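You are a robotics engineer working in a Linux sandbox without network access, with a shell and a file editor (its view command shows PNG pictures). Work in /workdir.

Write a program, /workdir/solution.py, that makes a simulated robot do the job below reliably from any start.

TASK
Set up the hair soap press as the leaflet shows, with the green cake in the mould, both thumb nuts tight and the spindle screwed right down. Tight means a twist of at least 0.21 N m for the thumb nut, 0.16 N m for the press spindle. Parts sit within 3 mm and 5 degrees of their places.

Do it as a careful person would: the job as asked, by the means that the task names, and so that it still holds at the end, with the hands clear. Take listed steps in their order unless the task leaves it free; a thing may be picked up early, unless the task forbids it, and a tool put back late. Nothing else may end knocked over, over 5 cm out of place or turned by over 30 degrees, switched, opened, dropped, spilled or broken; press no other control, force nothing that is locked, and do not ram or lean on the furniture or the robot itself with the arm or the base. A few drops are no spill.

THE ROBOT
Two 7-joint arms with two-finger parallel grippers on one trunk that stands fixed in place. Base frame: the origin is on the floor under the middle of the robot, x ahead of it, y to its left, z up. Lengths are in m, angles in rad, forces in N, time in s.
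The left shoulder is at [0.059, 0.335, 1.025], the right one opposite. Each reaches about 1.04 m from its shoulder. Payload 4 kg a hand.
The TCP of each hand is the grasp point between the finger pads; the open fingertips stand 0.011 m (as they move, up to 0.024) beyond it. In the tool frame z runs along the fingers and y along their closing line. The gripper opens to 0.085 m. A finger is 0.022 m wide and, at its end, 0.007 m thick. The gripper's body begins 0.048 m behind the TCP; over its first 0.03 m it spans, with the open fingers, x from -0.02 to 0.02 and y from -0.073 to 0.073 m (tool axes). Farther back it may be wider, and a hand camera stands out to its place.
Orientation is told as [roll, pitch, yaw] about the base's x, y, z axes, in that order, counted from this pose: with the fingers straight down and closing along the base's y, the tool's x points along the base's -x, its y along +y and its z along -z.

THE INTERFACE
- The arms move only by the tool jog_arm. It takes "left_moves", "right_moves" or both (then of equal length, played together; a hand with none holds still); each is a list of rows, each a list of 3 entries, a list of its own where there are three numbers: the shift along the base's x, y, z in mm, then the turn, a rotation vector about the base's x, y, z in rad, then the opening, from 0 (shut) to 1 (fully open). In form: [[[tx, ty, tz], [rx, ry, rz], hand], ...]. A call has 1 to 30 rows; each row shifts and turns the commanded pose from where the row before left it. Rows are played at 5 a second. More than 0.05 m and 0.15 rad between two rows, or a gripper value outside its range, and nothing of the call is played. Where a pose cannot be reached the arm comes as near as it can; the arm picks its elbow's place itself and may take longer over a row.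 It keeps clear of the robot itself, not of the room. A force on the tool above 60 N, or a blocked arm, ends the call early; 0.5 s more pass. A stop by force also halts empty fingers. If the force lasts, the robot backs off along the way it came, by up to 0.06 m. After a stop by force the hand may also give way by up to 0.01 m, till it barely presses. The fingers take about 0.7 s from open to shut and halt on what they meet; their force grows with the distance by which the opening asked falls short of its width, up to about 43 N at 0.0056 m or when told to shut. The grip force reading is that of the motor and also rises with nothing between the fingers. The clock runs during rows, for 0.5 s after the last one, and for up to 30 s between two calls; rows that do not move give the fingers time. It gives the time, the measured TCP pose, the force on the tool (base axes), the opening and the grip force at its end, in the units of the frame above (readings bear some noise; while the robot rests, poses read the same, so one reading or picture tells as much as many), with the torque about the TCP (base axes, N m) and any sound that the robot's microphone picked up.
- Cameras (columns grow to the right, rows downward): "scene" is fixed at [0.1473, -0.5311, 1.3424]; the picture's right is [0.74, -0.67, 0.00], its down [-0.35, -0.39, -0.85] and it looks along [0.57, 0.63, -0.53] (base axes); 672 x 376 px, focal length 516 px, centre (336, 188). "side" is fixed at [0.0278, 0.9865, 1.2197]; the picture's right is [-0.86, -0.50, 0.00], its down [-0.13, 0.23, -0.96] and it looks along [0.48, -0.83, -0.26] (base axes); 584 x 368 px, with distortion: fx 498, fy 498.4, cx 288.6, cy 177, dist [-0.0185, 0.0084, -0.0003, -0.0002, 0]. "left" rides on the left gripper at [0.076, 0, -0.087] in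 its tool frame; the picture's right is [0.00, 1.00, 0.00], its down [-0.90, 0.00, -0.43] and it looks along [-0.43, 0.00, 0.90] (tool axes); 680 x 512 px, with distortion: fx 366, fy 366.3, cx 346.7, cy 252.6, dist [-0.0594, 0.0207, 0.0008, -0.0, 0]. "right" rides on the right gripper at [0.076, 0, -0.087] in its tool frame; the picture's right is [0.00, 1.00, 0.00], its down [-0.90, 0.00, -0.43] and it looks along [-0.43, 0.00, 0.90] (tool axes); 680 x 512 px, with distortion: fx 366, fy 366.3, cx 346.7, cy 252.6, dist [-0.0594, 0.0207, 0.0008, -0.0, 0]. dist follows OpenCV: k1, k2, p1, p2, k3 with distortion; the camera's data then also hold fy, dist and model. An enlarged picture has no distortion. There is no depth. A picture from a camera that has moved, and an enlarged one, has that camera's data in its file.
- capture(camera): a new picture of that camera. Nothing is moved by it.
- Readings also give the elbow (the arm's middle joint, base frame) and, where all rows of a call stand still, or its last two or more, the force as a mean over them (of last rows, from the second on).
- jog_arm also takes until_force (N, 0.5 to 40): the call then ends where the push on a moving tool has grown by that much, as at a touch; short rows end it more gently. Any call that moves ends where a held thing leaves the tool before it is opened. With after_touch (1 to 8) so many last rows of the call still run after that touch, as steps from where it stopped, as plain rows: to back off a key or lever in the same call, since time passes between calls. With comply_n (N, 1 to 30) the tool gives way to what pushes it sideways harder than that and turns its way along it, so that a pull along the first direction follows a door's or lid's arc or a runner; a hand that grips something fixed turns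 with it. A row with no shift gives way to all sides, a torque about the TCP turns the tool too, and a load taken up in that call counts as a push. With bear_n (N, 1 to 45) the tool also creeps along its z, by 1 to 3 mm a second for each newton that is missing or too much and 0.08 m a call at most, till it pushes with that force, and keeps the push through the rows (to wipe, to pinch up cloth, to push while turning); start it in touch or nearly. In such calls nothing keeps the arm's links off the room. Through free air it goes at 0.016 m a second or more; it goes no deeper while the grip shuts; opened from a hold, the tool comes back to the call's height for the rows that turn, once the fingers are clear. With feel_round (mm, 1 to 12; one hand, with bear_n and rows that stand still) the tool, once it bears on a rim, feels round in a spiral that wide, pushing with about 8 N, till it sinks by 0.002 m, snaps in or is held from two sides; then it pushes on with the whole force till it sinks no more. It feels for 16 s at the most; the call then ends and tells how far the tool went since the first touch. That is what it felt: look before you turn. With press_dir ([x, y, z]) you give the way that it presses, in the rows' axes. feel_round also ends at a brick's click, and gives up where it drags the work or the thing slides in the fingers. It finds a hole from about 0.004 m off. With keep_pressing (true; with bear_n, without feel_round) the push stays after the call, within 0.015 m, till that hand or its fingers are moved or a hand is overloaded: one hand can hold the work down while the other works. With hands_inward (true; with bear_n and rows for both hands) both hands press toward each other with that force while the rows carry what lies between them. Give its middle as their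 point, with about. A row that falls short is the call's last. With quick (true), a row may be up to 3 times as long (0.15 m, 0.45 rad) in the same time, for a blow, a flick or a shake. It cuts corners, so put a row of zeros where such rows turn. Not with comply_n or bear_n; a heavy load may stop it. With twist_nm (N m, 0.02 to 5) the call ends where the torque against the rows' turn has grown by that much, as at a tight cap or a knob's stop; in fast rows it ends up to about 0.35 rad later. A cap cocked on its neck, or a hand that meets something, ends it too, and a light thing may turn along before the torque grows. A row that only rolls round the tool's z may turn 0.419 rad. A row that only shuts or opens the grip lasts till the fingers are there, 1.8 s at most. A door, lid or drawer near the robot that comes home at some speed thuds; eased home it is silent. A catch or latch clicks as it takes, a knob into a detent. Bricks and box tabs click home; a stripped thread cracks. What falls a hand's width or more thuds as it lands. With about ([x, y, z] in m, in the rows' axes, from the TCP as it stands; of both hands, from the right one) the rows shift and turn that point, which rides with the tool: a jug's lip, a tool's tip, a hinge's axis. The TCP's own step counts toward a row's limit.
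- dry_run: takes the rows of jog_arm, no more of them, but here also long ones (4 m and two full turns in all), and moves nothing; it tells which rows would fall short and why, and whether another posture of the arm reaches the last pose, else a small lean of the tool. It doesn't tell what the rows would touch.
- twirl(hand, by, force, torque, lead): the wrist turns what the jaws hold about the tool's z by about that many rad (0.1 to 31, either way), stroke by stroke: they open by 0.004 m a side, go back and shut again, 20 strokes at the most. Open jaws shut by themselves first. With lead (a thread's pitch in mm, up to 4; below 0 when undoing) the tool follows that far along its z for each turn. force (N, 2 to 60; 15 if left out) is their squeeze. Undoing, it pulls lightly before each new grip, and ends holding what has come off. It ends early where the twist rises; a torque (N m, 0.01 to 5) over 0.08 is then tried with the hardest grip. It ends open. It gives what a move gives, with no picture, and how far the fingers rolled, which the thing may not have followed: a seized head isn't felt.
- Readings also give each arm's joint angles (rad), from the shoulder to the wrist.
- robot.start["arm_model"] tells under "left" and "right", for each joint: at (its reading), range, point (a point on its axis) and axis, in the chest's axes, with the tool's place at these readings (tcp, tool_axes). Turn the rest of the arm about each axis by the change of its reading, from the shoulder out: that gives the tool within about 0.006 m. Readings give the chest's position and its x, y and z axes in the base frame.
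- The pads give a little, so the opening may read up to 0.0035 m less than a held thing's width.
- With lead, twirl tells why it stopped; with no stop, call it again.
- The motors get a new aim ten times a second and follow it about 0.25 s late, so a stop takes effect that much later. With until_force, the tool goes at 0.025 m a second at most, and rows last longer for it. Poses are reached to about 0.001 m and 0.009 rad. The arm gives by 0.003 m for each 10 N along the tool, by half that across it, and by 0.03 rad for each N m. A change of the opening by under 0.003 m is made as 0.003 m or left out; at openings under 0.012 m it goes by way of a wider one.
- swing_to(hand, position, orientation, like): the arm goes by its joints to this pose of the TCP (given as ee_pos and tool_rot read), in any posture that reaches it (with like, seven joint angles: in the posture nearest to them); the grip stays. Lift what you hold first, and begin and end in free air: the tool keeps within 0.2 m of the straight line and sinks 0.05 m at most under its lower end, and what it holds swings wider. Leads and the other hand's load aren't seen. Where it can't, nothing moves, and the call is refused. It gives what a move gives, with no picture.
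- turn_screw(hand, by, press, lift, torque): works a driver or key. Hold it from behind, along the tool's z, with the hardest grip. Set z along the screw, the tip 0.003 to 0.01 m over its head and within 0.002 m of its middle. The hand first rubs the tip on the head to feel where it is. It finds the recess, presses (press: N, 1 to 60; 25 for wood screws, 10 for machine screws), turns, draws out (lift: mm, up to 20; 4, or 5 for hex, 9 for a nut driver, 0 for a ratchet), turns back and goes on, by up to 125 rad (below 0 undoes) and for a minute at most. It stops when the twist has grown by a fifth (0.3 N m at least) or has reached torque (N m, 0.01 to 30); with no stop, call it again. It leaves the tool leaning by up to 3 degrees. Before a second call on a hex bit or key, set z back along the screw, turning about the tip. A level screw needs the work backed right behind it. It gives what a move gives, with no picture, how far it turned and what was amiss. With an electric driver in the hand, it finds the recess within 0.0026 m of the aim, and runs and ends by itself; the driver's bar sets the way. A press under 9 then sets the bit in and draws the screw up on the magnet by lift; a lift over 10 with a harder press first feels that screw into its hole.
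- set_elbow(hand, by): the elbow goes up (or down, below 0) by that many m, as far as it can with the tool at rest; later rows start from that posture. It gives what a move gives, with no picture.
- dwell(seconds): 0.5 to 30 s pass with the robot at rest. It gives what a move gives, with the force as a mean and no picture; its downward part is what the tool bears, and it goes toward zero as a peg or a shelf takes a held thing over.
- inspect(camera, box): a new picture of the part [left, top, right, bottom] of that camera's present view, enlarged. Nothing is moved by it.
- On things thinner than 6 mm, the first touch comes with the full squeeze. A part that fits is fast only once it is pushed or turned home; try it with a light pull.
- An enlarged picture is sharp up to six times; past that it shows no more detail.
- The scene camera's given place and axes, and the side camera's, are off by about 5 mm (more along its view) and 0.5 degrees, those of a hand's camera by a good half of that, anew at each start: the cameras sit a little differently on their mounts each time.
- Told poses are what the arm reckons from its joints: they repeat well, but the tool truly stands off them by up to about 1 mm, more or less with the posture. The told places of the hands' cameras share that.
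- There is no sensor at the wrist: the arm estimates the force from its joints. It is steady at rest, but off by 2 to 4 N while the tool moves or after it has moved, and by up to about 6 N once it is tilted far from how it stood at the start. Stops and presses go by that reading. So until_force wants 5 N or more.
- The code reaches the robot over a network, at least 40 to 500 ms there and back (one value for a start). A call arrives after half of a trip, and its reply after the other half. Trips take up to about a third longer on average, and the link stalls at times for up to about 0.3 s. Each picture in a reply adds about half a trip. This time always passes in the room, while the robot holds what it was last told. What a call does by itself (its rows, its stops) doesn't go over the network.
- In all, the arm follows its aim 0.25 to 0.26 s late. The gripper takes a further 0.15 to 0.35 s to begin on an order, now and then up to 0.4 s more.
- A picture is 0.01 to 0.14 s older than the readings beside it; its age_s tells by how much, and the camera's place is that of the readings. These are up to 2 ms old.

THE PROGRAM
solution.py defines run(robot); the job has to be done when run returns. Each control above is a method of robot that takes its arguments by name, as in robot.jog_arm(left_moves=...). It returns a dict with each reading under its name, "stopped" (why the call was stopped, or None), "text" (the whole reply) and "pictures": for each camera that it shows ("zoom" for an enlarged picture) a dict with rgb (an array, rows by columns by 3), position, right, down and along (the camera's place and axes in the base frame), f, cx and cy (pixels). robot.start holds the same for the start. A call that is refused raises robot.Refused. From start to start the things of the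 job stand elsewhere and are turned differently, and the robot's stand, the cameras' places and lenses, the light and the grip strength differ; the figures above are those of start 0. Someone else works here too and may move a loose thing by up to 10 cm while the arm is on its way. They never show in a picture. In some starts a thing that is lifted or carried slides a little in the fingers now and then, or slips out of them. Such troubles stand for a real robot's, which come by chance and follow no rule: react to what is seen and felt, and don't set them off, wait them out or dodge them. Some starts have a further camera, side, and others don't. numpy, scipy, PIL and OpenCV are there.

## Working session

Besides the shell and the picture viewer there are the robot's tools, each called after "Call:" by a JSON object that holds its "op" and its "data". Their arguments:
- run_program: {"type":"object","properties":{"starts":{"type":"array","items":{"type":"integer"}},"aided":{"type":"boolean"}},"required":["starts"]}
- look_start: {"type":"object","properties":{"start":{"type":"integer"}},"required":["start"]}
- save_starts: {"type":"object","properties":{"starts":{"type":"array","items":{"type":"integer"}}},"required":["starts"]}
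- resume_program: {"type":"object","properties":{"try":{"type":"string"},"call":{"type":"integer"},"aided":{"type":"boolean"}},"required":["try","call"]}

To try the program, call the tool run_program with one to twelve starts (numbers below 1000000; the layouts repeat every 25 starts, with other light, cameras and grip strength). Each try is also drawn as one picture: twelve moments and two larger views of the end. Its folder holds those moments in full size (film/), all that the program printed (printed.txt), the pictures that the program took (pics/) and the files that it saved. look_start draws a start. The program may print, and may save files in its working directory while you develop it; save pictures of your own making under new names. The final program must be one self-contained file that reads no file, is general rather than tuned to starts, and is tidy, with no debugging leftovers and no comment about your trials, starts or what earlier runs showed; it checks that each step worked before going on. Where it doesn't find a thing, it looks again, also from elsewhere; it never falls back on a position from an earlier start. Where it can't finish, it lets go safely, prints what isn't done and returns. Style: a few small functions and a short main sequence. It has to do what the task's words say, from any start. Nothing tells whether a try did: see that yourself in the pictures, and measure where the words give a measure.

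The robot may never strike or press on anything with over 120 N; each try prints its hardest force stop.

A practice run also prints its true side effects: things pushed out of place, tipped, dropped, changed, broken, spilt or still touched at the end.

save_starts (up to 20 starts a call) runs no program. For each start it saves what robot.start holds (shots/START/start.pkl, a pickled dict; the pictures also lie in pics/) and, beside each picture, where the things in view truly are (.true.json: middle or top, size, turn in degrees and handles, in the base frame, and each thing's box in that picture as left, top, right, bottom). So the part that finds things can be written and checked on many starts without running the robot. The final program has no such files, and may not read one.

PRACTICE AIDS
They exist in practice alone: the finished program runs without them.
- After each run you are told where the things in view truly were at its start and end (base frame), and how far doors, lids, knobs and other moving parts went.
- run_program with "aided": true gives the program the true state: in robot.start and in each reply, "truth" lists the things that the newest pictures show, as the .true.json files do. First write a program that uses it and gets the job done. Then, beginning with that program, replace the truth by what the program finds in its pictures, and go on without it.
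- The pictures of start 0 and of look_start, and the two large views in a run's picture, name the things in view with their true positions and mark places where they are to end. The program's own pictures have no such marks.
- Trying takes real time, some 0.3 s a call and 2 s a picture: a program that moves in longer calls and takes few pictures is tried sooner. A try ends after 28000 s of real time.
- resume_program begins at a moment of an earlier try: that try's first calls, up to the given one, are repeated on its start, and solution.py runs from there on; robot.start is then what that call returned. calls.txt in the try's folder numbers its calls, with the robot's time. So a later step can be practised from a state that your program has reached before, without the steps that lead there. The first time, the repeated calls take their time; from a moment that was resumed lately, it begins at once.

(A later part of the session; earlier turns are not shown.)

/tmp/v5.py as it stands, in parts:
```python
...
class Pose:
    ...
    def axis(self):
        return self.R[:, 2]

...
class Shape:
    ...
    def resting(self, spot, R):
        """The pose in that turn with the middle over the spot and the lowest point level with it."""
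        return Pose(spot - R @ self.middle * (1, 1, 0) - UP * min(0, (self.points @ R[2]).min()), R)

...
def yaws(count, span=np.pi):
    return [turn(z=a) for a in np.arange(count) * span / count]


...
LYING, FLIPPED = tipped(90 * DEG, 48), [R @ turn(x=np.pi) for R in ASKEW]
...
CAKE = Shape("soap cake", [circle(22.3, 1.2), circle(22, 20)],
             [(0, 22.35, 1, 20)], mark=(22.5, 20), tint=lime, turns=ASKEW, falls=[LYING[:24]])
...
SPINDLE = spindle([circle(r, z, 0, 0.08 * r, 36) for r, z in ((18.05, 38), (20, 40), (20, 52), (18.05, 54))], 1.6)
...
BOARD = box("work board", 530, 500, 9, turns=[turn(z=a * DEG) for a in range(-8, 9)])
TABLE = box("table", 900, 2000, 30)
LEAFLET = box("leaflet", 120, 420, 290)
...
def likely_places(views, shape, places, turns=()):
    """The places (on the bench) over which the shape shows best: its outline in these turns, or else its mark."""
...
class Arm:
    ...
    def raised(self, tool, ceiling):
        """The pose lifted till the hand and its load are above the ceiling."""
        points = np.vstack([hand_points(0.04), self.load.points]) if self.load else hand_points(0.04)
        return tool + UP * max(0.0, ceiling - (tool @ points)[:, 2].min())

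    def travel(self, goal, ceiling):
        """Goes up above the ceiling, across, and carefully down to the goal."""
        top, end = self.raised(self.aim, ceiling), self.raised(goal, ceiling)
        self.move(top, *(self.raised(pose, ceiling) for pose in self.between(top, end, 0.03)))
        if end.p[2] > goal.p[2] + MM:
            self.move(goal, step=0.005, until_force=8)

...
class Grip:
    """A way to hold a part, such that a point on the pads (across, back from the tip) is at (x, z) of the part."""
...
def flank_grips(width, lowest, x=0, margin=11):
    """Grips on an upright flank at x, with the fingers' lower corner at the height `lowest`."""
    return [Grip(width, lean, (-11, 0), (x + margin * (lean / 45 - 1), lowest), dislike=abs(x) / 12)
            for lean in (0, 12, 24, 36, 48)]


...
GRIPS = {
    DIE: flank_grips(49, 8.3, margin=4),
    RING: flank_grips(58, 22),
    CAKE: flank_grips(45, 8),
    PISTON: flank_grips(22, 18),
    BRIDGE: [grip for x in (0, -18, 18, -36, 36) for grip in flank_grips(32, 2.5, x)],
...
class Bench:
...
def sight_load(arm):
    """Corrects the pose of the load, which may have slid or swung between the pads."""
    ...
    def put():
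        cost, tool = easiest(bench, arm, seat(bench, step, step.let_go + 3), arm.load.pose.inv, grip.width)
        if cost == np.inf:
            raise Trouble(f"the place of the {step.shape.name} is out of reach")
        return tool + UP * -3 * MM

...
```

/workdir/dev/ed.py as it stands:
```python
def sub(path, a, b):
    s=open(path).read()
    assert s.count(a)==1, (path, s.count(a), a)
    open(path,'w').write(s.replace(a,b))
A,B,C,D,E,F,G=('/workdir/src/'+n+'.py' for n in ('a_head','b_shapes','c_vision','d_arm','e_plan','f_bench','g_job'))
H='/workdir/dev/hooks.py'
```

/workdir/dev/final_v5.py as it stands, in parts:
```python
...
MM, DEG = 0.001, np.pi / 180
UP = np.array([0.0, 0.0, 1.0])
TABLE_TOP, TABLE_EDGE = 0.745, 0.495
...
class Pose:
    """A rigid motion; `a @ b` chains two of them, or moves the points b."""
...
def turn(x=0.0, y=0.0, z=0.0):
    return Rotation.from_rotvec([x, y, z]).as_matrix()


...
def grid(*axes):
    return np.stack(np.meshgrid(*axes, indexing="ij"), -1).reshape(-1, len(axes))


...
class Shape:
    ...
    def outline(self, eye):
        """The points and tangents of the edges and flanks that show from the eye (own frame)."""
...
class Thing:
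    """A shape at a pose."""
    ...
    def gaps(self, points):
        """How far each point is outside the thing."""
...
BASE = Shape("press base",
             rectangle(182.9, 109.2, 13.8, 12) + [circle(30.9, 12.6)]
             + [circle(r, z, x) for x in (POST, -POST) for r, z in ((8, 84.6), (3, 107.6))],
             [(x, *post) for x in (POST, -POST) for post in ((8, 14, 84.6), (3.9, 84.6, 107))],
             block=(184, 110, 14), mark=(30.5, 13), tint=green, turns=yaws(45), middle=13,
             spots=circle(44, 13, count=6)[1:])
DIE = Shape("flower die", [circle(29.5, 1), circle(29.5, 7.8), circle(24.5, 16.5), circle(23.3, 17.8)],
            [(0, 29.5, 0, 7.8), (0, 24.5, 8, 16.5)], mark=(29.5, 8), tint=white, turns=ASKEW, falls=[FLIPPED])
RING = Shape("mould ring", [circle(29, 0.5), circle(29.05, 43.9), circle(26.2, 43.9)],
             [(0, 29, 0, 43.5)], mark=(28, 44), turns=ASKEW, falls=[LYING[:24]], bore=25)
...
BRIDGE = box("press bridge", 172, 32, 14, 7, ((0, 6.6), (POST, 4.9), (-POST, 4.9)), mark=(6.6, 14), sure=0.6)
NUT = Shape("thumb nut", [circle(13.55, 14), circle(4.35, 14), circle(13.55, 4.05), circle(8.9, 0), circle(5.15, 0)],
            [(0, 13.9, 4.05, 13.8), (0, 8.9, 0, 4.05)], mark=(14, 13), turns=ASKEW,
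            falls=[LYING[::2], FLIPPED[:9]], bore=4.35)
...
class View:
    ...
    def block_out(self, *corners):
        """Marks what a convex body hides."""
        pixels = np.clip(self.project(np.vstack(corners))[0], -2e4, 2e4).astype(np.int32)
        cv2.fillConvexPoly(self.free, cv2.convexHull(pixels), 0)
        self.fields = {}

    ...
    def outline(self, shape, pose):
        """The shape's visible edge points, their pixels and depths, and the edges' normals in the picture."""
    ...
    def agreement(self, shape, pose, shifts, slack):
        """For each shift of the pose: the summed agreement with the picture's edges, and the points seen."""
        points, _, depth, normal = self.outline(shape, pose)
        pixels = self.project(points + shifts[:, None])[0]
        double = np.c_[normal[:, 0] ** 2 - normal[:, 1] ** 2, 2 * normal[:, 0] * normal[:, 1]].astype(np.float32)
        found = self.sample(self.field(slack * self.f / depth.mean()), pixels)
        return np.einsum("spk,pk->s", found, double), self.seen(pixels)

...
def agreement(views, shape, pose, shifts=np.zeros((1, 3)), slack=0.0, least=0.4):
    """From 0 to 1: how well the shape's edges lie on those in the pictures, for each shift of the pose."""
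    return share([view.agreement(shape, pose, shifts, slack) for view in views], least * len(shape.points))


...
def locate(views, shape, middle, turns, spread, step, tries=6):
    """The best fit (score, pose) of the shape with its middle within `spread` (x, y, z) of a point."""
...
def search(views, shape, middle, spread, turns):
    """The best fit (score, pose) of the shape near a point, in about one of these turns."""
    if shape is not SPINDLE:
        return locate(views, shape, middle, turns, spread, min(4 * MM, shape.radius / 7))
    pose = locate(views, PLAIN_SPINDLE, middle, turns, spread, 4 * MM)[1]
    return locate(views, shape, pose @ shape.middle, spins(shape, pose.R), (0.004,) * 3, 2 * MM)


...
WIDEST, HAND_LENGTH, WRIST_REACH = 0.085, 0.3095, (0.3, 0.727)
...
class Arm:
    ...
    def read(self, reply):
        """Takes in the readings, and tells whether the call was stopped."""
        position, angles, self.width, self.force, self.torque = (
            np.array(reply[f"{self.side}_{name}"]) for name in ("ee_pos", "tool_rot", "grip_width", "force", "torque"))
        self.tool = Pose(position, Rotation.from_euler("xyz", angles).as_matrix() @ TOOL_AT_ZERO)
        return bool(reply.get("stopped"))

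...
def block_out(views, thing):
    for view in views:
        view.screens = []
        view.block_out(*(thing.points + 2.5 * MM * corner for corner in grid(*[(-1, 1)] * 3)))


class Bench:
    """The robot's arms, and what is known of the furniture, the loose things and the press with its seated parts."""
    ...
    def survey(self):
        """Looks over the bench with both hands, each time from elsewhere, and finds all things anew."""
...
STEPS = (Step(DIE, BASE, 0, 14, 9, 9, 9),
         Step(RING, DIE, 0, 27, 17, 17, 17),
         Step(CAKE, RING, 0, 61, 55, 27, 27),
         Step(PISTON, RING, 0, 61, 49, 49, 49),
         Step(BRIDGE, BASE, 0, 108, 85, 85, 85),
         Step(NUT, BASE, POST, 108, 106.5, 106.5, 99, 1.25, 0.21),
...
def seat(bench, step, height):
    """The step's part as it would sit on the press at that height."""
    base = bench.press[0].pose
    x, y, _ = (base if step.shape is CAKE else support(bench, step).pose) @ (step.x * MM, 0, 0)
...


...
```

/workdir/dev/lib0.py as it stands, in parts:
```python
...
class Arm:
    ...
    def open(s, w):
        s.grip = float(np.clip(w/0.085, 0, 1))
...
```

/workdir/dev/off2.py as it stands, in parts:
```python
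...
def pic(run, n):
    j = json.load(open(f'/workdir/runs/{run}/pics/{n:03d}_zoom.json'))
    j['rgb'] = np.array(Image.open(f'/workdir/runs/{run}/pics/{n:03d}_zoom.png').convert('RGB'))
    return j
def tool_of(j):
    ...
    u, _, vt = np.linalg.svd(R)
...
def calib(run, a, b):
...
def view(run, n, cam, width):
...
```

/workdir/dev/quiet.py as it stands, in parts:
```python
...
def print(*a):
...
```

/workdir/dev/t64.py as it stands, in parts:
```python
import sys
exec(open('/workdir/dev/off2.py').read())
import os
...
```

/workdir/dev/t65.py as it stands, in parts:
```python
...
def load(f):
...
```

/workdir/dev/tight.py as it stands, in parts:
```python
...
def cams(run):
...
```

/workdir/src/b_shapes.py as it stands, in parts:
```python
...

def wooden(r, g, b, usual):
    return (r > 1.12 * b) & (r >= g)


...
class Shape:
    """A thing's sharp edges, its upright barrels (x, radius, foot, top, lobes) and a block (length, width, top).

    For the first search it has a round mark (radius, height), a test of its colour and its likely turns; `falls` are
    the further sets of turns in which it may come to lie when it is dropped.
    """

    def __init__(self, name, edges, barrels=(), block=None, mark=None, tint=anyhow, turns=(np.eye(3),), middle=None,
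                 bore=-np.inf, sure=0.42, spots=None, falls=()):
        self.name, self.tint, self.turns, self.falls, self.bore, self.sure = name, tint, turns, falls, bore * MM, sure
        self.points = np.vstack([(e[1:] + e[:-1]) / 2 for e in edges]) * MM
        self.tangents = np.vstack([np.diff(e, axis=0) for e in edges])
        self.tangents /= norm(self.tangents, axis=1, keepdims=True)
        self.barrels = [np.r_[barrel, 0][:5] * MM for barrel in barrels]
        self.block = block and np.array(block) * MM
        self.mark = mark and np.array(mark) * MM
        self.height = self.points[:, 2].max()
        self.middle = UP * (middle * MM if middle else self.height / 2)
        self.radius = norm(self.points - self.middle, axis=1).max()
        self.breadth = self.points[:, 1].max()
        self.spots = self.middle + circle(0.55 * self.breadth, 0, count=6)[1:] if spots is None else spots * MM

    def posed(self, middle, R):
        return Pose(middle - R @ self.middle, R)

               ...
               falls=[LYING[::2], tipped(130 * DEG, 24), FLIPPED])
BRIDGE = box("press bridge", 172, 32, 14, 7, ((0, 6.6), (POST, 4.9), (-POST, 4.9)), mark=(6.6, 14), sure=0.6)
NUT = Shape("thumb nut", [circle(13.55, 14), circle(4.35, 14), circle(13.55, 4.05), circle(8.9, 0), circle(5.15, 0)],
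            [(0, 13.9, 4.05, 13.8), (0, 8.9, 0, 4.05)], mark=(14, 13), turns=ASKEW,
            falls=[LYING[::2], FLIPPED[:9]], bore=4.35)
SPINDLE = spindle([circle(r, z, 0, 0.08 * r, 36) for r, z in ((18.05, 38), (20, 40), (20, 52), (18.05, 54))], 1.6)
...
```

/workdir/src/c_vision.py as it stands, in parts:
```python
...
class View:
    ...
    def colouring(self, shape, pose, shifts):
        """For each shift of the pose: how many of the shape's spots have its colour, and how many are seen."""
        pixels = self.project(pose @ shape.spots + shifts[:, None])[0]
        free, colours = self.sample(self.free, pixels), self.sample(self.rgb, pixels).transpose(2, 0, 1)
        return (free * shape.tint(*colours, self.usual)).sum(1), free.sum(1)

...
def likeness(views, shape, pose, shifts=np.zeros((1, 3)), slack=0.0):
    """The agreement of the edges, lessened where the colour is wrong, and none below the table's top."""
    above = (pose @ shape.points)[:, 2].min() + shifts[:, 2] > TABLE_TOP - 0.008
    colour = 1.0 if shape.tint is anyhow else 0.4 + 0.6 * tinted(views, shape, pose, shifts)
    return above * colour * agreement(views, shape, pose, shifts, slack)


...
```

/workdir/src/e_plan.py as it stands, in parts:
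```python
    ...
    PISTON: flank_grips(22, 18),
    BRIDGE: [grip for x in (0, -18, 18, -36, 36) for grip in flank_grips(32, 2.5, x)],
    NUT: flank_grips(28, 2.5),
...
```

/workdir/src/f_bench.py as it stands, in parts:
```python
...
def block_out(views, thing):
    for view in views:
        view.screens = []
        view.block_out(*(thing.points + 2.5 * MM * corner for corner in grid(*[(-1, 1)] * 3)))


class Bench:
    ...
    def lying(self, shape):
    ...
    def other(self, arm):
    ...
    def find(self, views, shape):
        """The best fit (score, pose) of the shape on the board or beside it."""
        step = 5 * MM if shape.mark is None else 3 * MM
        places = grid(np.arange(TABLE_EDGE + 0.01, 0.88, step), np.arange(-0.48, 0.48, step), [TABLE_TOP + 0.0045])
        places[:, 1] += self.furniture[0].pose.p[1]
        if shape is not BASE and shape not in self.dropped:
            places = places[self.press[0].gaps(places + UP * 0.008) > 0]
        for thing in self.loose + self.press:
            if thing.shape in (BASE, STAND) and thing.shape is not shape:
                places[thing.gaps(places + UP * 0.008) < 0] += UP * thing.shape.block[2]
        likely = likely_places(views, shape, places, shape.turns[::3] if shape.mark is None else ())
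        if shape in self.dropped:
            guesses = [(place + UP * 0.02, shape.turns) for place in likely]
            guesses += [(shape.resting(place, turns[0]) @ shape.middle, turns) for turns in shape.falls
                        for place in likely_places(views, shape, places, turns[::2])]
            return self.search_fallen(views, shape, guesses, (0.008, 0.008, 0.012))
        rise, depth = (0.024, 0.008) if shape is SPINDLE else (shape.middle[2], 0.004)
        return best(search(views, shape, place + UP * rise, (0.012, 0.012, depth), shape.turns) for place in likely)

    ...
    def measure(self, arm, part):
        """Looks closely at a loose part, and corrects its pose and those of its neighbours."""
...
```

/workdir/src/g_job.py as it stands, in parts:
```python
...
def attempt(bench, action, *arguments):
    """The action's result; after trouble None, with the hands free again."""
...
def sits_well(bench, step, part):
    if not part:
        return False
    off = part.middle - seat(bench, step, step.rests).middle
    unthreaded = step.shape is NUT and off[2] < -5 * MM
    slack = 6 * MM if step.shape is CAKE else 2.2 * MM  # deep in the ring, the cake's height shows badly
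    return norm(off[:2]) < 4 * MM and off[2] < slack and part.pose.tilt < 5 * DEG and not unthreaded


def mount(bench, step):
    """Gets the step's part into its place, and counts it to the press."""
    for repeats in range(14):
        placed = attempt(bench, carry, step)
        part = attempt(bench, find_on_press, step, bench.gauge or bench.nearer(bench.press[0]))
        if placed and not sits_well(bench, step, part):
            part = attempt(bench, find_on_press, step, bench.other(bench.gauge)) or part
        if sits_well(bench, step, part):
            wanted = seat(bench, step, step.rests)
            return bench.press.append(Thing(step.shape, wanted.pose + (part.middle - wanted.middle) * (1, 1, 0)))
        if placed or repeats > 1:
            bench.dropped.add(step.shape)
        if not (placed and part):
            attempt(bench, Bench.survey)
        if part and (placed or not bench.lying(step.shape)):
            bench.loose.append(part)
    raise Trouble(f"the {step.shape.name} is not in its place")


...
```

```bash
cd /workdir; cat > dev/off3.py <<'EOF'
import sys, os, time
exec(open('/workdir/dev/off2.py').read())
def cams_of(run):
    ns = sorted(int(f[:3]) for f in os.listdir(f'/workdir/runs/{run}/pics') if f.endswith('zoom.png'))
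    return dict(left=calib(run, *ns[:2]), right=calib(run, *ns[2:4])), ns
def fake(run, ns, cams, seated=0, base=None, first=None):
    b = Bench.__new__(Bench)
    b.furniture, b.loose, b.press, b.surveys, b.dropped, b.gauge, b.way, b.failures = [], [], [], 0, set(), None, None, Counter()
    b.arms = ['left', 'right']; b.blanks = []
    return b
def feed(b, run, nums, cams):
    it = iter(nums)
    def overview(arm, *a):
        v = view(run, next(it), cams[arm], WIDEST)
        v.block_out(grid((0.3, TABLE_EDGE + 0.005), (-0.8, 0.8), [TABLE_TOP])); b.views.append(v); return v
    b.views = []
    b.overview = overview
def seat_all(b, n):
    for st in STEPS[:n]: b.press.append(seat(b, st, st.ends))
def rep(t): return '%s %s tilt %.0f' % (t.shape.name, t.middle / MM, t.pose.tilt / DEG)
EOF
cat > dev/t70.py <<'EOF'
exec(open('/workdir/dev/off3.py').read())
run = '066_start85'; cams, ns = cams_of(run)
b = fake(run, ns, cams); feed(b, run, ns[4:8], cams); b.survey(); seat_all(b, 6); b.dropped = {NUT, BRIDGE}
sf = Bench.search_fallen
def spy(self, views, shape, guesses, spread):
    guesses = list(guesses)
    for m, t in guesses:
        s, p = search(views, shape, m, spread, t)
        gap = min(thing.gaps(p @ shape.points).min() for thing in self.furniture + self.press)
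        seen = sum(view.seen(view.outline(shape, p)[1]) for view in views)
        print('   ', shape.name, m / MM, '-> %.2f' % s, p @ shape.middle / MM, 'tilt %.0f gap %.1f seen %.0f' % (p.tilt / DEG, gap / MM, seen))
    return sf(self, views, shape, guesses, spread)
Bench.search_fallen = spy
nums = [(748, 751, 754, 757), (772, 775, 778, 781)][int(sys.argv[2])]
feed(b, run, nums, cams); b.survey(); print([rep(t) for t in b.loose])
EOF
cat > dev/t71.py <<'EOF'
exec(open('/workdir/dev/off3.py').read())
run = '066_start94'; cams, ns = cams_of(run)
for pair, w in (((147, 149), 0.012), ((90, 92), 0.07)):
  for side in ('left', 'right'):
    vs = [view(run, n, cams[side], w) for n in pair]
    base = Thing(BASE, Pose((0.726, -0.092, 0.754), turn(z=-89 * DEG)))
    for v in vs: v.screens = [Thing(DIE, base.pose + UP * 0.009), Thing(RING, base.pose + UP * 0.017)]
    sb, b = locate(vs, BASE, base.middle, [base.pose.R], (0.012, 0.012, 0), 2 * MM)
    w_ = Thing(RING, b + UP * 0.017)
    s, p = locate(vs, RING, w_.middle, [w_.pose.R], (0.004, 0.004, 0.006), 2 * MM)
    print(pair, side, 'base %.2f' % sb, b.p / MM, '| ring %.2f' % s, (p @ RING.middle - w_.middle) / MM, 'tilt %.0f' % (p.tilt / DEG), [round(float(agreement([v], RING, p)[0]), 2) for v in vs])
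j = pic(run, 138); t = tool_of(j); print(t.R, t.p)
EOF
export OMP_NUM_THREADS=1; (python3 dev/t70.py dev/final_v5.py 0 > /tmp/a0 2>&1 & python3 dev/t70.py dev/final_v5.py 1 > /tmp/a1 2>&1 & python3 dev/t71.py dev/final_v5.py > /tmp/a2 2>&1; wait); cat /tmp/a0 /tmp/a1 /tmp/a2; grep -h "^ON PRESS" runs/06[1-5]*/log.txt runs/05[6-9]*/log.txt runs/06[1-5]*/printed.txt 2>/dev/null | cut -c1-100 | sort | awk '{print}' | shuf -n 8
```

```text
    thumb nut [ 553.   -326.53  769.5 ] -> 0.46 [ 552.28 -327.89  754.92] tilt 0 gap 0.5 seen 208
    thumb nut [ 721.   -377.53  769.5 ] -> 0.39 [ 729.35 -375.83  753.75] tilt 25 gap -1.3 seen 131
    thumb nut [ 775.   -266.53  769.5 ] -> 0.32 [ 777.37 -264.    756.61] tilt 30 gap -4.5 seen 83
    thumb nut [ 508.   -287.53  763.  ] -> 0.55 [ 504.93 -284.24  766.25] tilt 86 gap 2.5 seen 120
    thumb nut [ 613.   -386.53  763.  ] -> 0.57 [ 614.53 -379.22  764.25] tilt 96 gap 5.1 seen 110
    thumb nut [784.   -50.53 777.  ] -> 0.32 [786.04 -51.61 763.76] tilt 92 gap -6.6 seen 127
    thumb nut [ 727.   -377.53  756.5 ] -> 0.46 [ 732.15 -380.21  751.43] tilt 164 gap -4.0 seen 128
    thumb nut [ 553.   -329.53  756.5 ] -> 0.40 [ 552.58 -329.11  757.87] tilt 180 gap 1.7 seen 301
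    thumb nut [ 727.   -242.53  781.5 ] -> 0.33 [ 725.62 -242.46  787.59] tilt 165 gap 23.4 seen 96
['parts stand [ 738.63 -245.44  765.03] tilt 0', 'press spindle [ 738.67 -245.47  805.89] tilt 0', 'shampoo bar [ 638.98 -390.64  751.92] tilt 0', 'hair oil carton [ 759.   -385.    753.89] tilt 0', 'thumb nut [ 552.58 -329.11  757.87] tilt 180']
    thumb nut [ 553.   -323.53  769.5 ] -> 0.50 [ 553.46 -326.44  756.83] tilt 16 gap -0.1 seen 180
    thumb nut [ 721.   -374.53  769.5 ] -> 0.46 [ 726.26 -378.11  757.65] tilt 15 gap 3.6 seen 131
    thumb nut [ 616.   -368.53  769.5 ] -> 0.36 [ 621.19 -375.71  754.57] tilt 17 gap 0.3 seen 109
    thumb nut [ 763.   -371.53  763.  ] -> 0.43 [ 775.31 -374.54  760.45] tilt 99 gap 1.0 seen 143
    thumb nut [505.    12.47 763.  ] -> 0.51 [506.17  13.28 764.13] tilt 97 gap 4.2 seen 291
    thumb nut [514.   -32.53 763.  ] -> 0.36 [515.89 -21.81 779.25] tilt 87 gap 12.1 seen 355
    thumb nut [ 727.   -377.53  756.5 ] -> 0.52 [ 735.17 -385.94  747.56] tilt 165 gap -7.7 seen 125
    thumb nut [ 553.   -326.53  756.5 ] -> 0.41 [ 551.12 -326.99  756.97] tilt 167 gap 0.9 seen 244
    thumb nut [508.   354.47 756.5 ] -> 0.24 [505.36 361.65 745.99] tilt 180 gap -6.0 seen 33
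['parts stand [ 738.31 -245.42  766.97] tilt 0', 'press spindle [ 738.21 -245.34  807.68] tilt 0', 'shampoo bar [ 639.23 -390.08  753.42] tilt 0', 'hair oil carton [ 758.43 -384.25  755.61] tilt 0', 'thumb nut [506.17  13.28 764.13] tilt 97']
(147, 149) left base 0.48 [735.65 -90.03 754.4 ] | ring 0.40 [ -1.98  -2.87 -14.07] tilt 0 [0.35, 0.46]
(147, 149) right base 0.68 [728.29 -91.78 754.02] | ring 0.51 [ -1.06  -0.85 -10.52] tilt 0 [0.41, 0.64]
(90, 92) left base 0.65 [727.46 -91.6  754.19] | ring 0.42 [-0.55 -0.6  -9.98] tilt 0 [0.3, 0.59]
(90, 92) right base 0.57 [724.41 -86.05 749.85] | ring 0.39 [-0.29  0.75 -4.27] tilt 0 [0.26, 0.59]
[[ 0.67  0.02  0.74]
 [ 0.01 -1.    0.02]
 [ 0.74 -0.   -0.67]] [ 0.65 -0.09  0.92]
ON PRESS flower die 0.19 [712  81 778] tilt 0.0 err [  31.5 -194.5   14.7] tilt 180 rel [ 0.4  0.7 1
ON PRESS flower die 0.19 [711  80 778] tilt 0.0 err [  84.2 -174.    14.5] tilt 0 rel [ 0.   1.8 13.
ON PRESS mould ring 0.85 [728 -93 793] tilt 0.0 err [ 0.8 -0.3  0.4] tilt 0 rel [-1.1 -1.2 16.8] yaw
ON PRESS press piston 0.21 [725 -34 824] tilt 27.3 err [  11.  -278.7   56. ] tilt 22 rel [-3.4 -3.6
ON PRESS press spindle 0.68 [726 -92 871] tilt 0.0 err [ 0.3 -0.2 -1. ] tilt 0 rel [-0.1  0.2 90.4] 
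ON PRESS thumb nut 0.68 [649 -70 859] tilt 0.0 err [-0.2 -0.1 -1.1] tilt 0 rel [-70.4  -0.1  97.8] y
ON PRESS flower die 0.15 [709  76 776] tilt 27.2 err [-42.4 -32.1  -1. ] tilt 180 rel [-1.2  1.6 13.
ON PRESS thumb nut 0.73 [649 -70 860] tilt 0.0 err [0.5 0.2 0. ] tilt 0 rel [-70.1   0.3  98.5] yaw 
```

```bash
cd /workdir; cp -r src /tmp/src_v5; grep -n "# dev" src/g_job.py src/f_bench.py | cut -c1-170; cat > dev/e70.py <<'EOF'
from ed import *
sub(B, '''def wooden(r, g, b, usual):''', '''def brassy(r, g, b, usual):
    return (r > 1.9 * b) & (g > 1.55 * b)


def wooden(r, g, b, usual):''')
sub(B, '''    For the first search it has a round mark (radius, height), a test of its colour and its likely turns; `falls` are
    the further sets of turns in which it may come to lie when it is dropped.
''', '''    For the first search it has a round mark (radius, height), a test of its colour (tint; flank where that differs
    from the side) and its likely turns; `falls` are the further sets of turns in which it may lie after a drop.
''')
sub(B, '''spots=None, falls=()):
''', '''spots=None, falls=(), flank=None):
''')
sub(B, '''        self.points = np.vstack([(e[1:]''', '''        self.flank = flank or tint
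        self.points = np.vstack([(e[1:]''')
sub(B, '''    def posed(self, middle, R):''', '''    def colour(self, pose):
        return self.tint if abs(pose.axis[2]) > 0.5 else self.flank

    def posed(self, middle, R):''')
sub(C, "shape.tint(*colours, self.usual)", "shape.colour(pose)(*colours, self.usual)")
sub(C, "1.0 if shape.tint is anyhow else", "1.0 if shape.colour(pose) is anyhow else")
sub(B, "falls=[LYING[::2], FLIPPED[:9]], bore=4.35)", "falls=[LYING[::2], FLIPPED[:9]], flank=brassy, bore=4.35)")
sub(B, "mark=(6.6, 14), sure=0.6)", "mark=(6.6, 14), sure=0.6,\n             falls=[[R @ turn(x=22 * DEG) for R in yaws(90, 2 * np.pi)]])")
sub(E, "BRIDGE: [grip for x in (0, -18, 18, -36, 36) for grip in flank_grips(32, 2.5, x)],",
       "BRIDGE: [grip for x in (0, -18, 18, -36, 36) for grip in flank_grips(32, 2.5, x)]  # a slanted one is held higher\n    + [Grip(32, lean, (-11, 0), (lean / 4 - 11, 6.5), dislike=1.5) for lean in (0, 12, 24, 36)],")
sub(G, '''    unthreaded = step.shape is NUT and off[2] < -5 * MM
    slack = 6 * MM if step.shape is CAKE else 2.2 * MM  # deep in the ring, the cake's height shows badly
    return norm(off[:2]) < 4 * MM and off[2] < slack and part.pose.tilt < 5 * DEG and not unthreaded
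''', '''    low, high = (-12, 6) if step.shape is CAKE else (-5, 2.2)  # deep in the ring, the cake's height shows badly
    return norm(off[:2]) < 4 * MM and low < off[2] / MM < high and part.pose.tilt < 5 * DEG
''')
sub(G, '''        if placed and not sits_well(bench, step, part):
            part = attempt(bench, find_on_press, step, bench.other(bench.gauge)) or part
''', '''        if bool(placed) != sits_well(bench, step, part):  # hand and eye disagree, so the other camera looks too
            part = attempt(bench, find_on_press, step, bench.other(bench.gauge)) or placed and part
''')
EOF
cd dev; PYTHONPATH=. python3 e70.py; cd ..; sed -n '/^def line_up/,/^def insert/p' src/g_job.py; cat src/[a-z]_*.py | grep -v '# dev$' > /tmp/cur.py
cat > dev/t72.py <<'EOF'
exec(open('/workdir/dev/off3.py').read())
run = '066_start86'; cams, ns = cams_of(run)
b = fake(run, ns, cams); feed(b, run, ns[4:8], cams); b.survey(); seat_all(b, 4); b.dropped = {BRIDGE}
sf = Bench.search_fallen
def spy(self, views, shape, guesses, spread):
    guesses = list(guesses)
    for m, t in guesses:
        s, p = search(views, shape, m, spread, t)
        gap = min(thing.gaps(p @ shape.points).min() for thing in self.furniture + self.press)
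        seen = sum(view.seen(view.outline(shape, p)[1]) for view in views)
        print('   ', shape.name, m / MM, '-> %.2f' % s, p @ shape.middle / MM, 'tilt %.0f gap %.1f seen %.0f' % (p.tilt / DEG, gap / MM, seen))
    return sf(self, views, shape, guesses, spread)
Bench.search_fallen = spy
t0 = time.time()
feed(b, run, (176, 179, 182, 185), cams); b.survey(); print([rep(t) for t in b.lying(BRIDGE)], time.time() - t0)
feed(b, run, (195, 199, 202, 205), cams); b.survey(); print([rep(t) for t in b.lying(BRIDGE)])
b.close_views = lambda arm, *a: [view(run, n, cams[arm], 0.085) for n in (210, 212)]
part = b.lying(BRIDGE)[0]
for side in ('left', 'right'):
    try: b.measure(side, part); print(side, rep(part))
    except Trouble as e: print(side, e)
import pickle; pickle.dump([(t.shape.name, t.pose.p, t.pose.R) for t in b.furniture + b.press + b.loose], open('/tmp/b86.pkl', 'wb'))
EOF
export OMP_NUM_THREADS=1; (python3 dev/t72.py /tmp/cur.py > /tmp/a2 2>&1 & (python3 dev/t70.py /tmp/cur.py 1 > /tmp/a1 2>&1; python3 dev/t70.py /tmp/cur.py 0 > /tmp/a0 2>&1); wait); cat /tmp/a0 /tmp/a1 /tmp/a2
```

```text
src/g_job.py:37:    log("again %.2f" % tinted([view], part.shape, pose)[0], Thing(part.shape, pose), score, part)  # dev
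src/g_job.py:38:    show(view, Thing(part.shape, pose))  # dev
src/g_job.py:39:    keep("again", [view])  # dev
src/g_job.py:55:    note("back", back / MM)  # dev
src/g_job.py:76:    note("width", arm.width, "tool error", (arm.tool.p - take.p) / MM, "grip", DEV["last"][arm.side + "_grasp_force"])  # dev
src/g_job.py:95:    note("DOWN", bool(DEV["last"].get("stopped")), (arm.tool.p - put.p) / MM, arm.force)  # dev
src/g_job.py:103:    keep("load", [view])  # dev
src/g_job.py:107:    load_log("load", arm, agreement([view], shape, pose)[0], Thing(shape, arm.tool.inv @ pose))  # dev
src/g_job.py:108:    show(view, Thing(shape, pose))  # dev
src/g_job.py:120:    log("near", Thing(part.shape, pose), score, part)  # dev
src/g_job.py:121:    show(view, Thing(part.shape, pose))  # dev
src/g_job.py:122:    keep("near", [view])  # dev
src/g_job.py:132:        note("put cost %.2f" % cost, arm.unfold(tool)[3:] / DEG)  # dev
src/g_job.py:157:        note("PUT", bool(DEV["last"].get("stopped")), (arm.tool.p - put.p) / MM, arm.force)  # dev
src/g_job.py:160:            note("FELT", (arm.tool.p - put.p) / MM, arm.force)  # dev
src/g_job.py:190:    log("ON PRESS", Thing(step.shape, pose), score, bench.press[0])  # dev
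src/g_job.py:191:    show(views[1], Thing(step.shape, pose))  # dev
src/g_job.py:265:    note("  stroke %.0f stop %d at %.2f z %.1f" % ((headings[0] - heading()) / DEG, bool(DEV["last"].get("stopped")), twist, (part.pose.p[2] - home.p[2])
src/g_job.py:312:    robot = Spy(robot)  # dev
src/g_job.py:314:    DEV["bench"] = bench  # dev
src/g_job.py:318:            checkpoint(bench, robot)  # dev
src/g_job.py:321:                checkpoint(bench, robot, "t")  # dev
src/g_job.py:328:    checkpoint(bench, robot)  # dev
src/f_bench.py:104:        keep("survey", views)  # dev
src/f_bench.py:113:        log("survey", Thing(BASE, pose), score)  # dev
src/f_bench.py:122:            log("survey", Thing(shape, pose), score)  # dev
src/f_bench.py:147:        keep("measure", views)  # dev
src/f_bench.py:155:            log("measure" if thing is part else "  neighbour", Thing(thing.shape, pose), score)  # dev
src/f_bench.py:159:                show(views[1], part)  # dev
src/f_bench.py:171:        keep("press", views)  # dev
src/f_bench.py:175:        log("base", Thing(BASE, pose), score, base)  # dev
src/f_bench.py:177:            show(views[1], base)  # dev
def line_up(bench, arm, grip, step):
    """Holds the load upright beside its place, looks at both, and gives the tool pose that seats it."""
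    def put():
        cost, tool = easiest(bench, arm, seat(bench, step, step.let_go + 3), arm.load.pose.inv, grip.width)
        note("put cost %.2f" % cost, arm.unfold(tool)[3:] / DEG)  # dev
        if cost == np.inf:
            raise Trouble(f"the place of the {step.shape.name} is out of reach")
        return tool + UP * -3 * MM

    for _ in range(3):
        tool = put()
        ahead = (tool.R[:, 0] * np.sign(tool.R[2, 0] + 0.02) + tool.axis) * (1, 1, 0)
        beside = tool + -ahead / norm(ahead) * (2 * step.shape.breadth + 0.01)
        arm.travel(arm.raised(beside, bench.ceiling), bench.ceiling)
        sight_load(arm)
        if (arm.tool @ arm.load.pose).tilt < DEG:
            break
    if step.shape is not SPINDLE:  # its knob hides the hole
        sight_seat(bench, arm, step)
    return put()


def insert(bench, arm, grip, step):
    thumb nut [ 553.   -326.53  769.5 ] -> 0.46 [ 552.28 -327.89  754.92] tilt 0 gap 0.5 seen 208
    thumb nut [ 721.   -377.53  769.5 ] -> 0.39 [ 729.35 -375.83  753.75] tilt 25 gap -1.3 seen 131
    thumb nut [ 775.   -266.53  769.5 ] -> 0.32 [ 777.37 -264.    756.61] tilt 30 gap -4.5 seen 83
    thumb nut [ 748.   -368.53  763.  ] -> 0.27 [ 739.19 -373.23  755.79] tilt 86 gap -2.9 seen 163
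    thumb nut [ 721.   -377.53  763.  ] -> 0.32 [ 726.71 -380.03  753.71] tilt 87 gap -4.9 seen 185
    thumb nut [ 772.   -371.53  763.  ] -> 0.24 [ 784.42 -374.45  758.9 ] tilt 91 gap 0.3 seen 118
    thumb nut [ 727.   -377.53  756.5 ] -> 0.46 [ 732.15 -380.21  751.43] tilt 164 gap -4.0 seen 128
    thumb nut [ 553.   -329.53  756.5 ] -> 0.40 [ 552.58 -329.11  757.87] tilt 180 gap 1.7 seen 301
    thumb nut [ 727.   -242.53  781.5 ] -> 0.33 [ 725.62 -242.46  787.59] tilt 165 gap 23.4 seen 96
['parts stand [ 738.63 -245.44  765.03] tilt 0', 'press spindle [ 738.67 -245.47  805.89] tilt 0', 'shampoo bar [ 638.98 -390.64  751.92] tilt 0', 'hair oil carton [ 759.   -385.    753.89] tilt 0', 'thumb nut [ 552.58 -329.11  757.87] tilt 180']
    thumb nut [ 553.   -323.53  769.5 ] -> 0.50 [ 553.46 -326.44  756.83] tilt 16 gap -0.1 seen 180
    thumb nut [ 721.   -374.53  769.5 ] -> 0.46 [ 726.26 -378.11  757.65] tilt 15 gap 3.6 seen 131
    thumb nut [ 616.   -368.53  769.5 ] -> 0.36 [ 621.19 -375.71  754.57] tilt 17 gap 0.3 seen 109
    thumb nut [ 748.   -368.53  763.  ] -> 0.29 [ 756.87 -370.49  762.67] tilt 105 gap 2.8 seen 154
    thumb nut [ 772.   -371.53  763.  ] -> 0.33 [ 776.11 -376.6   753.96] tilt 99 gap -5.5 seen 149
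    thumb nut [ 724.   -371.53  763.  ] -> 0.32 [ 726.24 -380.95  756.07] tilt 88 gap -2.5 seen 179
    thumb nut [ 727.   -377.53  756.5 ] -> 0.52 [ 735.17 -385.94  747.56] tilt 165 gap -7.7 seen 125
    thumb nut [ 553.   -326.53  756.5 ] -> 0.41 [ 551.12 -326.99  756.97] tilt 167 gap 0.9 seen 244
    thumb nut [508.   354.47 756.5 ] -> 0.24 [505.36 361.65 745.99] tilt 180 gap -6.0 seen 33
['parts stand [ 738.31 -245.42  766.97] tilt 0', 'press spindle [ 738.21 -245.34  807.68] tilt 0', 'shampoo bar [ 639.23 -390.08  753.42] tilt 0', 'hair oil carton [ 758.43 -384.25  755.61] tilt 0', 'thumb nut [ 553.46 -326.44  756.83] tilt 16']
    press bridge [526.    72.34 769.5 ] -> 0.31 [523.19  72.95 760.67] tilt 0 gap 13.7 seen 365
    press bridge [523.   -65.66 769.5 ] -> 0.29 [517.68 -67.5  758.45] tilt 0 gap 11.4 seen 308
    press bridge [ 736.   -242.66  769.5 ] -> 0.12 [ 729.71 -234.39  774.15] tilt 0 gap 27.2 seen 136
    press bridge [877.   519.34 755.99] -> 0.44 [869.25 524.07 763.19] tilt 23 gap 17.7 seen 65
    press bridge [877.   435.34 755.99] -> 0.40 [867.42 435.68 764.95] tilt 24 gap 16.9 seen 80
    press bridge [877.   495.34 755.99] -> 0.43 [873.82 501.3  758.68] tilt 22 gap 10.4 seen 72
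[] 84.88315105438232
    press bridge [526.     3.34 769.5 ] -> 0.52 [525.05   3.08 757.35] tilt 0 gap 10.3 seen 431
    press bridge [ 667.   -185.66  769.5 ] -> 0.28 [ 667.46 -186.27  778.39] tilt 0 gap 31.4 seen 250
    press bridge [ 514.   -347.66  769.5 ] -> 0.27 [ 505.66 -354.53  759.66] tilt 0 gap 21.7 seen 109
    press bridge [862.   498.34 755.99] -> 0.39 [860.57 491.08 757.25] tilt 26 gap 8.6 seen 165
    press bridge [859.   462.34 755.99] -> 0.35 [858.22 459.03 753.15] tilt 23 gap 7.2 seen 172
    press bridge [862.   435.34 755.99] -> 0.37 [859.99 443.39 757.34] tilt 24 gap 12.0 seen 165
['press bridge [525.05   3.08 757.35] tilt 0']
    press bridge [525.05   3.08 757.35] -> 0.41 [524.14   1.46 740.72] tilt 9 gap -0.9 seen 276
    press bridge [525.05   3.08 757.35] -> 0.76 [528.04   2.1  759.57] tilt 36 gap 10.4 seen 276
left press bridge [528.04   2.1  759.57] tilt 36
    press bridge [528.04   2.1  759.57] -> 0.35 [523.84   0.58 760.91] tilt 4 gap 8.4 seen 276
    press bridge [528.04   2.1  759.57] -> 0.73 [529.86   0.44 761.  ] tilt 36 gap 11.4 seen 276
right press bridge [529.86   0.44 761.  ] tilt 36
```

```bash
cd /workdir; cat > dev/e71.py <<'EOF'
from ed import *
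sub(B, "turn(x=22 * DEG) for R in yaws(90, 2 * np.pi)", "turn(x=28 * DEG) for R in yaws(72, 2 * np.pi)")
sub(F, '''    for view in views:
        view.screens = []
        view.block_out(*(thing.points + 2.5 * MM * corner for corner in grid(*[(-1, 1)] * 3)))
''', '''    foot = thing.pose @ (thing.shape.points * (1, 1, thing.shape.block is None))
    for view in views:
        view.screens = []
        view.block_out(*(np.vstack([thing.points, foot]) + 2.5 * MM * corner for corner in grid(*[(-1, 1)] * 3)))
''')
sub(F, '''            guesses = [(place + UP * 0.02, shape.turns) for place in likely]
            guesses += [(shape.resting(place, turns[0]) @ shape.middle, turns) for turns in shape.falls
                        for place in likely_places(views, shape, places, turns[::2])]
''', '''            guesses = [(place + UP * 0.02, shape.turns) for place in likely]
            guesses += [(shape.resting(place, turns[0]) @ shape.middle, turns) for turns in shape.falls
                        for place in likely[:2] + likely_places(views, shape, places, turns[::2])]
''')
sub(G, '''    for _ in range(3):
        tool = put()
        ahead = (tool.R[:, 0] * np.sign(tool.R[2, 0] + 0.02) + tool.axis) * (1, 1, 0)
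        beside = tool + -ahead / norm(ahead) * (2 * step.shape.breadth + 0.01)
        arm.travel(arm.raised(beside, bench.ceiling), bench.ceiling)
        sight_load(arm)
''', '''    for _ in range(3):
        arm.travel(beside(bench, arm, put()), bench.ceiling)
        sight_load(arm)
''')
sub(G, '''def line_up(bench, arm, grip, step):''', '''def beside(bench, arm, put):
    """A pose above the one that seats the load, and so far back that the camera sees that place past the load."""
    ahead = (put.R[:, 0] * np.sign(put.R[2, 0] + 0.45) + put.axis) * (1, 1, 0)
    ahead, shape, tool = ahead / norm(ahead), arm.load.shape, arm.raised(put, bench.ceiling)
    eye, place = tool @ arm.camera.p, put @ arm.load.pose.p
    ray = tool @ arm.load.pose @ (UP * shape.height) + ahead * shape.breadth - eye
    shadow = (eye + ray * (place - eye)[2] / min(ray[2], -0.06) - place) @ ahead
    return tool + -ahead * (np.clip(shadow, 2 * shape.breadth, 4 * shape.breadth) + 0.01)


def line_up(bench, arm, grip, step):''')
EOF
cd dev; PYTHONPATH=. python3 e71.py; cd ..; cat src/[a-z]_*.py | grep -v '# dev$' > /tmp/cur.py
cat > dev/t73.py <<'EOF'
exec(open('/workdir/dev/off3.py').read())
import types
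class R:
    start = {'chest position': [0, 0, 1.025], 'chest axes': np.eye(3), 'arm_model': {s: {'point': [0, [0.059, y, 0]]} for s, y in (('left', 0.335), ('right', -0.335))}}
    Refused = KeyError
for s in ('left', 'right'):
    R.start.update({s + '_ee_pos': [0.4, 0, 1], s + '_tool_rot': [0, 0, 0], s + '_grip_width': 0.08, s + '_force': [0] * 3, s + '_torque': [0] * 3})
def bench_at(y, bx, by, yaw, n):
    b = Bench(R); board = Pose((0.778, y, TABLE_TOP))
    b.furniture = [Thing(BOARD, board), Thing(TABLE, Pose((0.94, 0, TABLE_TOP - TABLE.height))), Thing(LEAFLET, board @ Pose((0.065, 0, 0), turn(y=15 * DEG)) @ Pose((0.06, 0, 0)))]
    b.press = [Thing(BASE, Pose((bx, by, 0.754), turn(z=yaw * DEG)))]; seat_all(b, n); return b
if __name__ == '__main__' and len(sys.argv) < 3:
  for n, st in enumerate(STEPS):
    b = bench_at(0, 0.73, 0, 90, n); arm = b.arms[1]; out = []
    for g in GRIPS[st.shape][:5] + GRIPS[st.shape][5:][::9] * (st.shape is SPINDLE):
        arm.load = Thing(st.shape, g.pose.inv); put = Pose(seat(b, st, st.let_go).pose.p) @ g.pose
        out.append('%.0f' % ((beside(b, arm, put).p - put.p)[0] / MM))
    print(st.shape.name, 'was %.0f' % (2 * st.shape.breadth / MM + 10), out)
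EOF
export OMP_NUM_THREADS=1; (python3 dev/t72.py /tmp/cur.py > /tmp/a2 2>&1 & (python3 dev/t73.py /tmp/cur.py; python3 dev/t70.py /tmp/cur.py 1 > /tmp/a1 2>&1; python3 dev/t70.py /tmp/cur.py 0 > /tmp/a0 2>&1); wait); cat /tmp/a0 /tmp/a1 /tmp/a2 | grep -v "^ .*-> 0.[0-2]"
```

```text
flower die was 69 ['-69', '-69', '-69', '-69', '-93']
mould ring was 68 ['-68', '-68', '-68', '-70', '-105']
soap cake was 54 ['-54', '-54', '-54', '-54', '-64']
press piston was 59 ['-59', '-59', '-59', '-59', '-75']
press bridge was 42 ['-42', '-42', '-42', '-42', '-42']
thumb nut was 37 ['-37', '-37', '-37', '-37', '-37']
thumb nut was 37 ['-37', '-37', '-37', '-37', '-37']
press spindle was 48 ['-48', '-48', '-48', '-48', '-61', '-48', '-48', '-68', '-48', '-87', '-48']
    thumb nut [ 553.   -326.53  769.5 ] -> 0.46 [ 552.28 -327.89  754.92] tilt 0 gap 0.5 seen 208
    thumb nut [ 775.   -266.53  769.5 ] -> 0.32 [ 777.37 -264.    756.61] tilt 30 gap -4.5 seen 83
    thumb nut [ 721.   -245.53  794.5 ] -> 0.30 [ 724.33 -247.87  781.53] tilt 28 gap 17.2 seen 102
    thumb nut [ 553.   -326.53  763.  ] -> 0.32 [ 552.49 -328.47  757.48] tilt 90 gap -1.0 seen 324
    thumb nut [ 553.   -326.53  756.5 ] -> 0.39 [ 552.31 -329.63  756.4 ] tilt 180 gap 2.2 seen 300
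    thumb nut [ 553.   -329.53  756.5 ] -> 0.40 [ 552.58 -329.11  757.87] tilt 180 gap 1.7 seen 301
    thumb nut [ 727.   -242.53  781.5 ] -> 0.33 [ 725.62 -242.46  787.59] tilt 165 gap 23.4 seen 96
['parts stand [ 738.63 -245.44  765.03] tilt 0', 'press spindle [ 738.67 -245.47  805.89] tilt 0', 'shampoo bar [ 638.98 -390.64  751.92] tilt 0', 'hair oil carton [ 759.   -385.    753.89] tilt 0', 'thumb nut [ 552.58 -329.11  757.87] tilt 180']
    thumb nut [ 553.   -323.53  769.5 ] -> 0.50 [ 553.46 -326.44  756.83] tilt 16 gap -0.1 seen 180
    thumb nut [ 721.   -245.53  794.5 ] -> 0.31 [ 726.11 -244.06  780.19] tilt 28 gap 15.9 seen 102
    thumb nut [ 553.   -323.53  763.  ] -> 0.39 [ 552.66 -332.53  758.84] tilt 90 gap 0.3 seen 222
    thumb nut [ 553.   -323.53  756.5 ] -> 0.41 [ 553.01 -327.78  755.34] tilt 165 gap 0.1 seen 256
    thumb nut [ 721.   -245.53  781.5 ] -> 0.32 [ 723.02 -243.3   793.87] tilt 165 gap 29.7 seen 91
    thumb nut [ 553.   -326.53  756.5 ] -> 0.41 [ 551.12 -326.99  756.97] tilt 167 gap 0.9 seen 244
    thumb nut [ 727.   -245.53  781.5 ] -> 0.32 [ 722.67 -243.27  794.83] tilt 165 gap 30.5 seen 88
['parts stand [ 738.31 -245.42  766.97] tilt 0', 'press spindle [ 738.21 -245.34  807.68] tilt 0', 'shampoo bar [ 639.23 -390.08  753.42] tilt 0', 'hair oil carton [ 758.43 -384.25  755.61] tilt 0', 'thumb nut [ 553.46 -326.44  756.83] tilt 16']
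    press bridge [526.    72.34 769.5 ] -> 0.31 [523.19  72.95 760.67] tilt 0 gap 13.7 seen 365
    press bridge [526.    72.34 755.68] -> 0.40 [530.09  72.28 761.95] tilt 33 gap 11.1 seen 366
    press bridge [523.   -65.66 755.68] -> 0.33 [527.62 -68.17 758.97] tilt 30 gap 10.9 seen 369
    press bridge [868.   519.34 755.68] -> 0.43 [872.97 512.88 758.46] tilt 32 gap 9.9 seen 74
    press bridge [871.   441.34 755.68] -> 0.38 [864.4  439.84 763.68] tilt 33 gap 14.6 seen 129
    press bridge [868.   495.34 755.68] -> 0.42 [873.46 507.15 758.45] tilt 32 gap 8.8 seen 71
['press bridge [530.09  72.28 761.95] tilt 33'] 74.27148842811584
    press bridge [526.     3.34 769.5 ] -> 0.52 [525.05   3.08 757.35] tilt 0 gap 10.3 seen 431
    press bridge [526.     3.34 755.68] -> 0.65 [529.1    3.07 760.67] tilt 35 gap 12.2 seen 429
    press bridge [862.   423.34 755.68] -> 0.38 [861.   431.46 764.93] tilt 30 gap 17.7 seen 152
    press bridge [862.   393.34 755.68] -> 0.37 [853.05 390.06 764.11] tilt 26 gap 11.8 seen 171
    press bridge [862.   489.34 755.68] -> 0.39 [866.66 489.98 751.46] tilt 26 gap 4.2 seen 152
['press bridge [529.1    3.07 760.67] tilt 35']
    press bridge [529.1    3.07 760.67] -> 0.41 [523.23   2.29 755.25] tilt 12 gap 4.6 seen 276
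    press bridge [529.1    3.07 760.67] -> 0.76 [528.05   2.1  759.59] tilt 36 gap 10.4 seen 276
left press bridge [528.05   2.1  759.59] tilt 36
    press bridge [528.05   2.1  759.59] -> 0.35 [523.84   0.53 760.89] tilt 4 gap 8.5 seen 276
    press bridge [528.05   2.1  759.59] -> 0.73 [529.87   0.44 761.  ] tilt 37 gap 11.4 seen 276
right press bridge [529.87   0.44 761.  ] tilt 37
```

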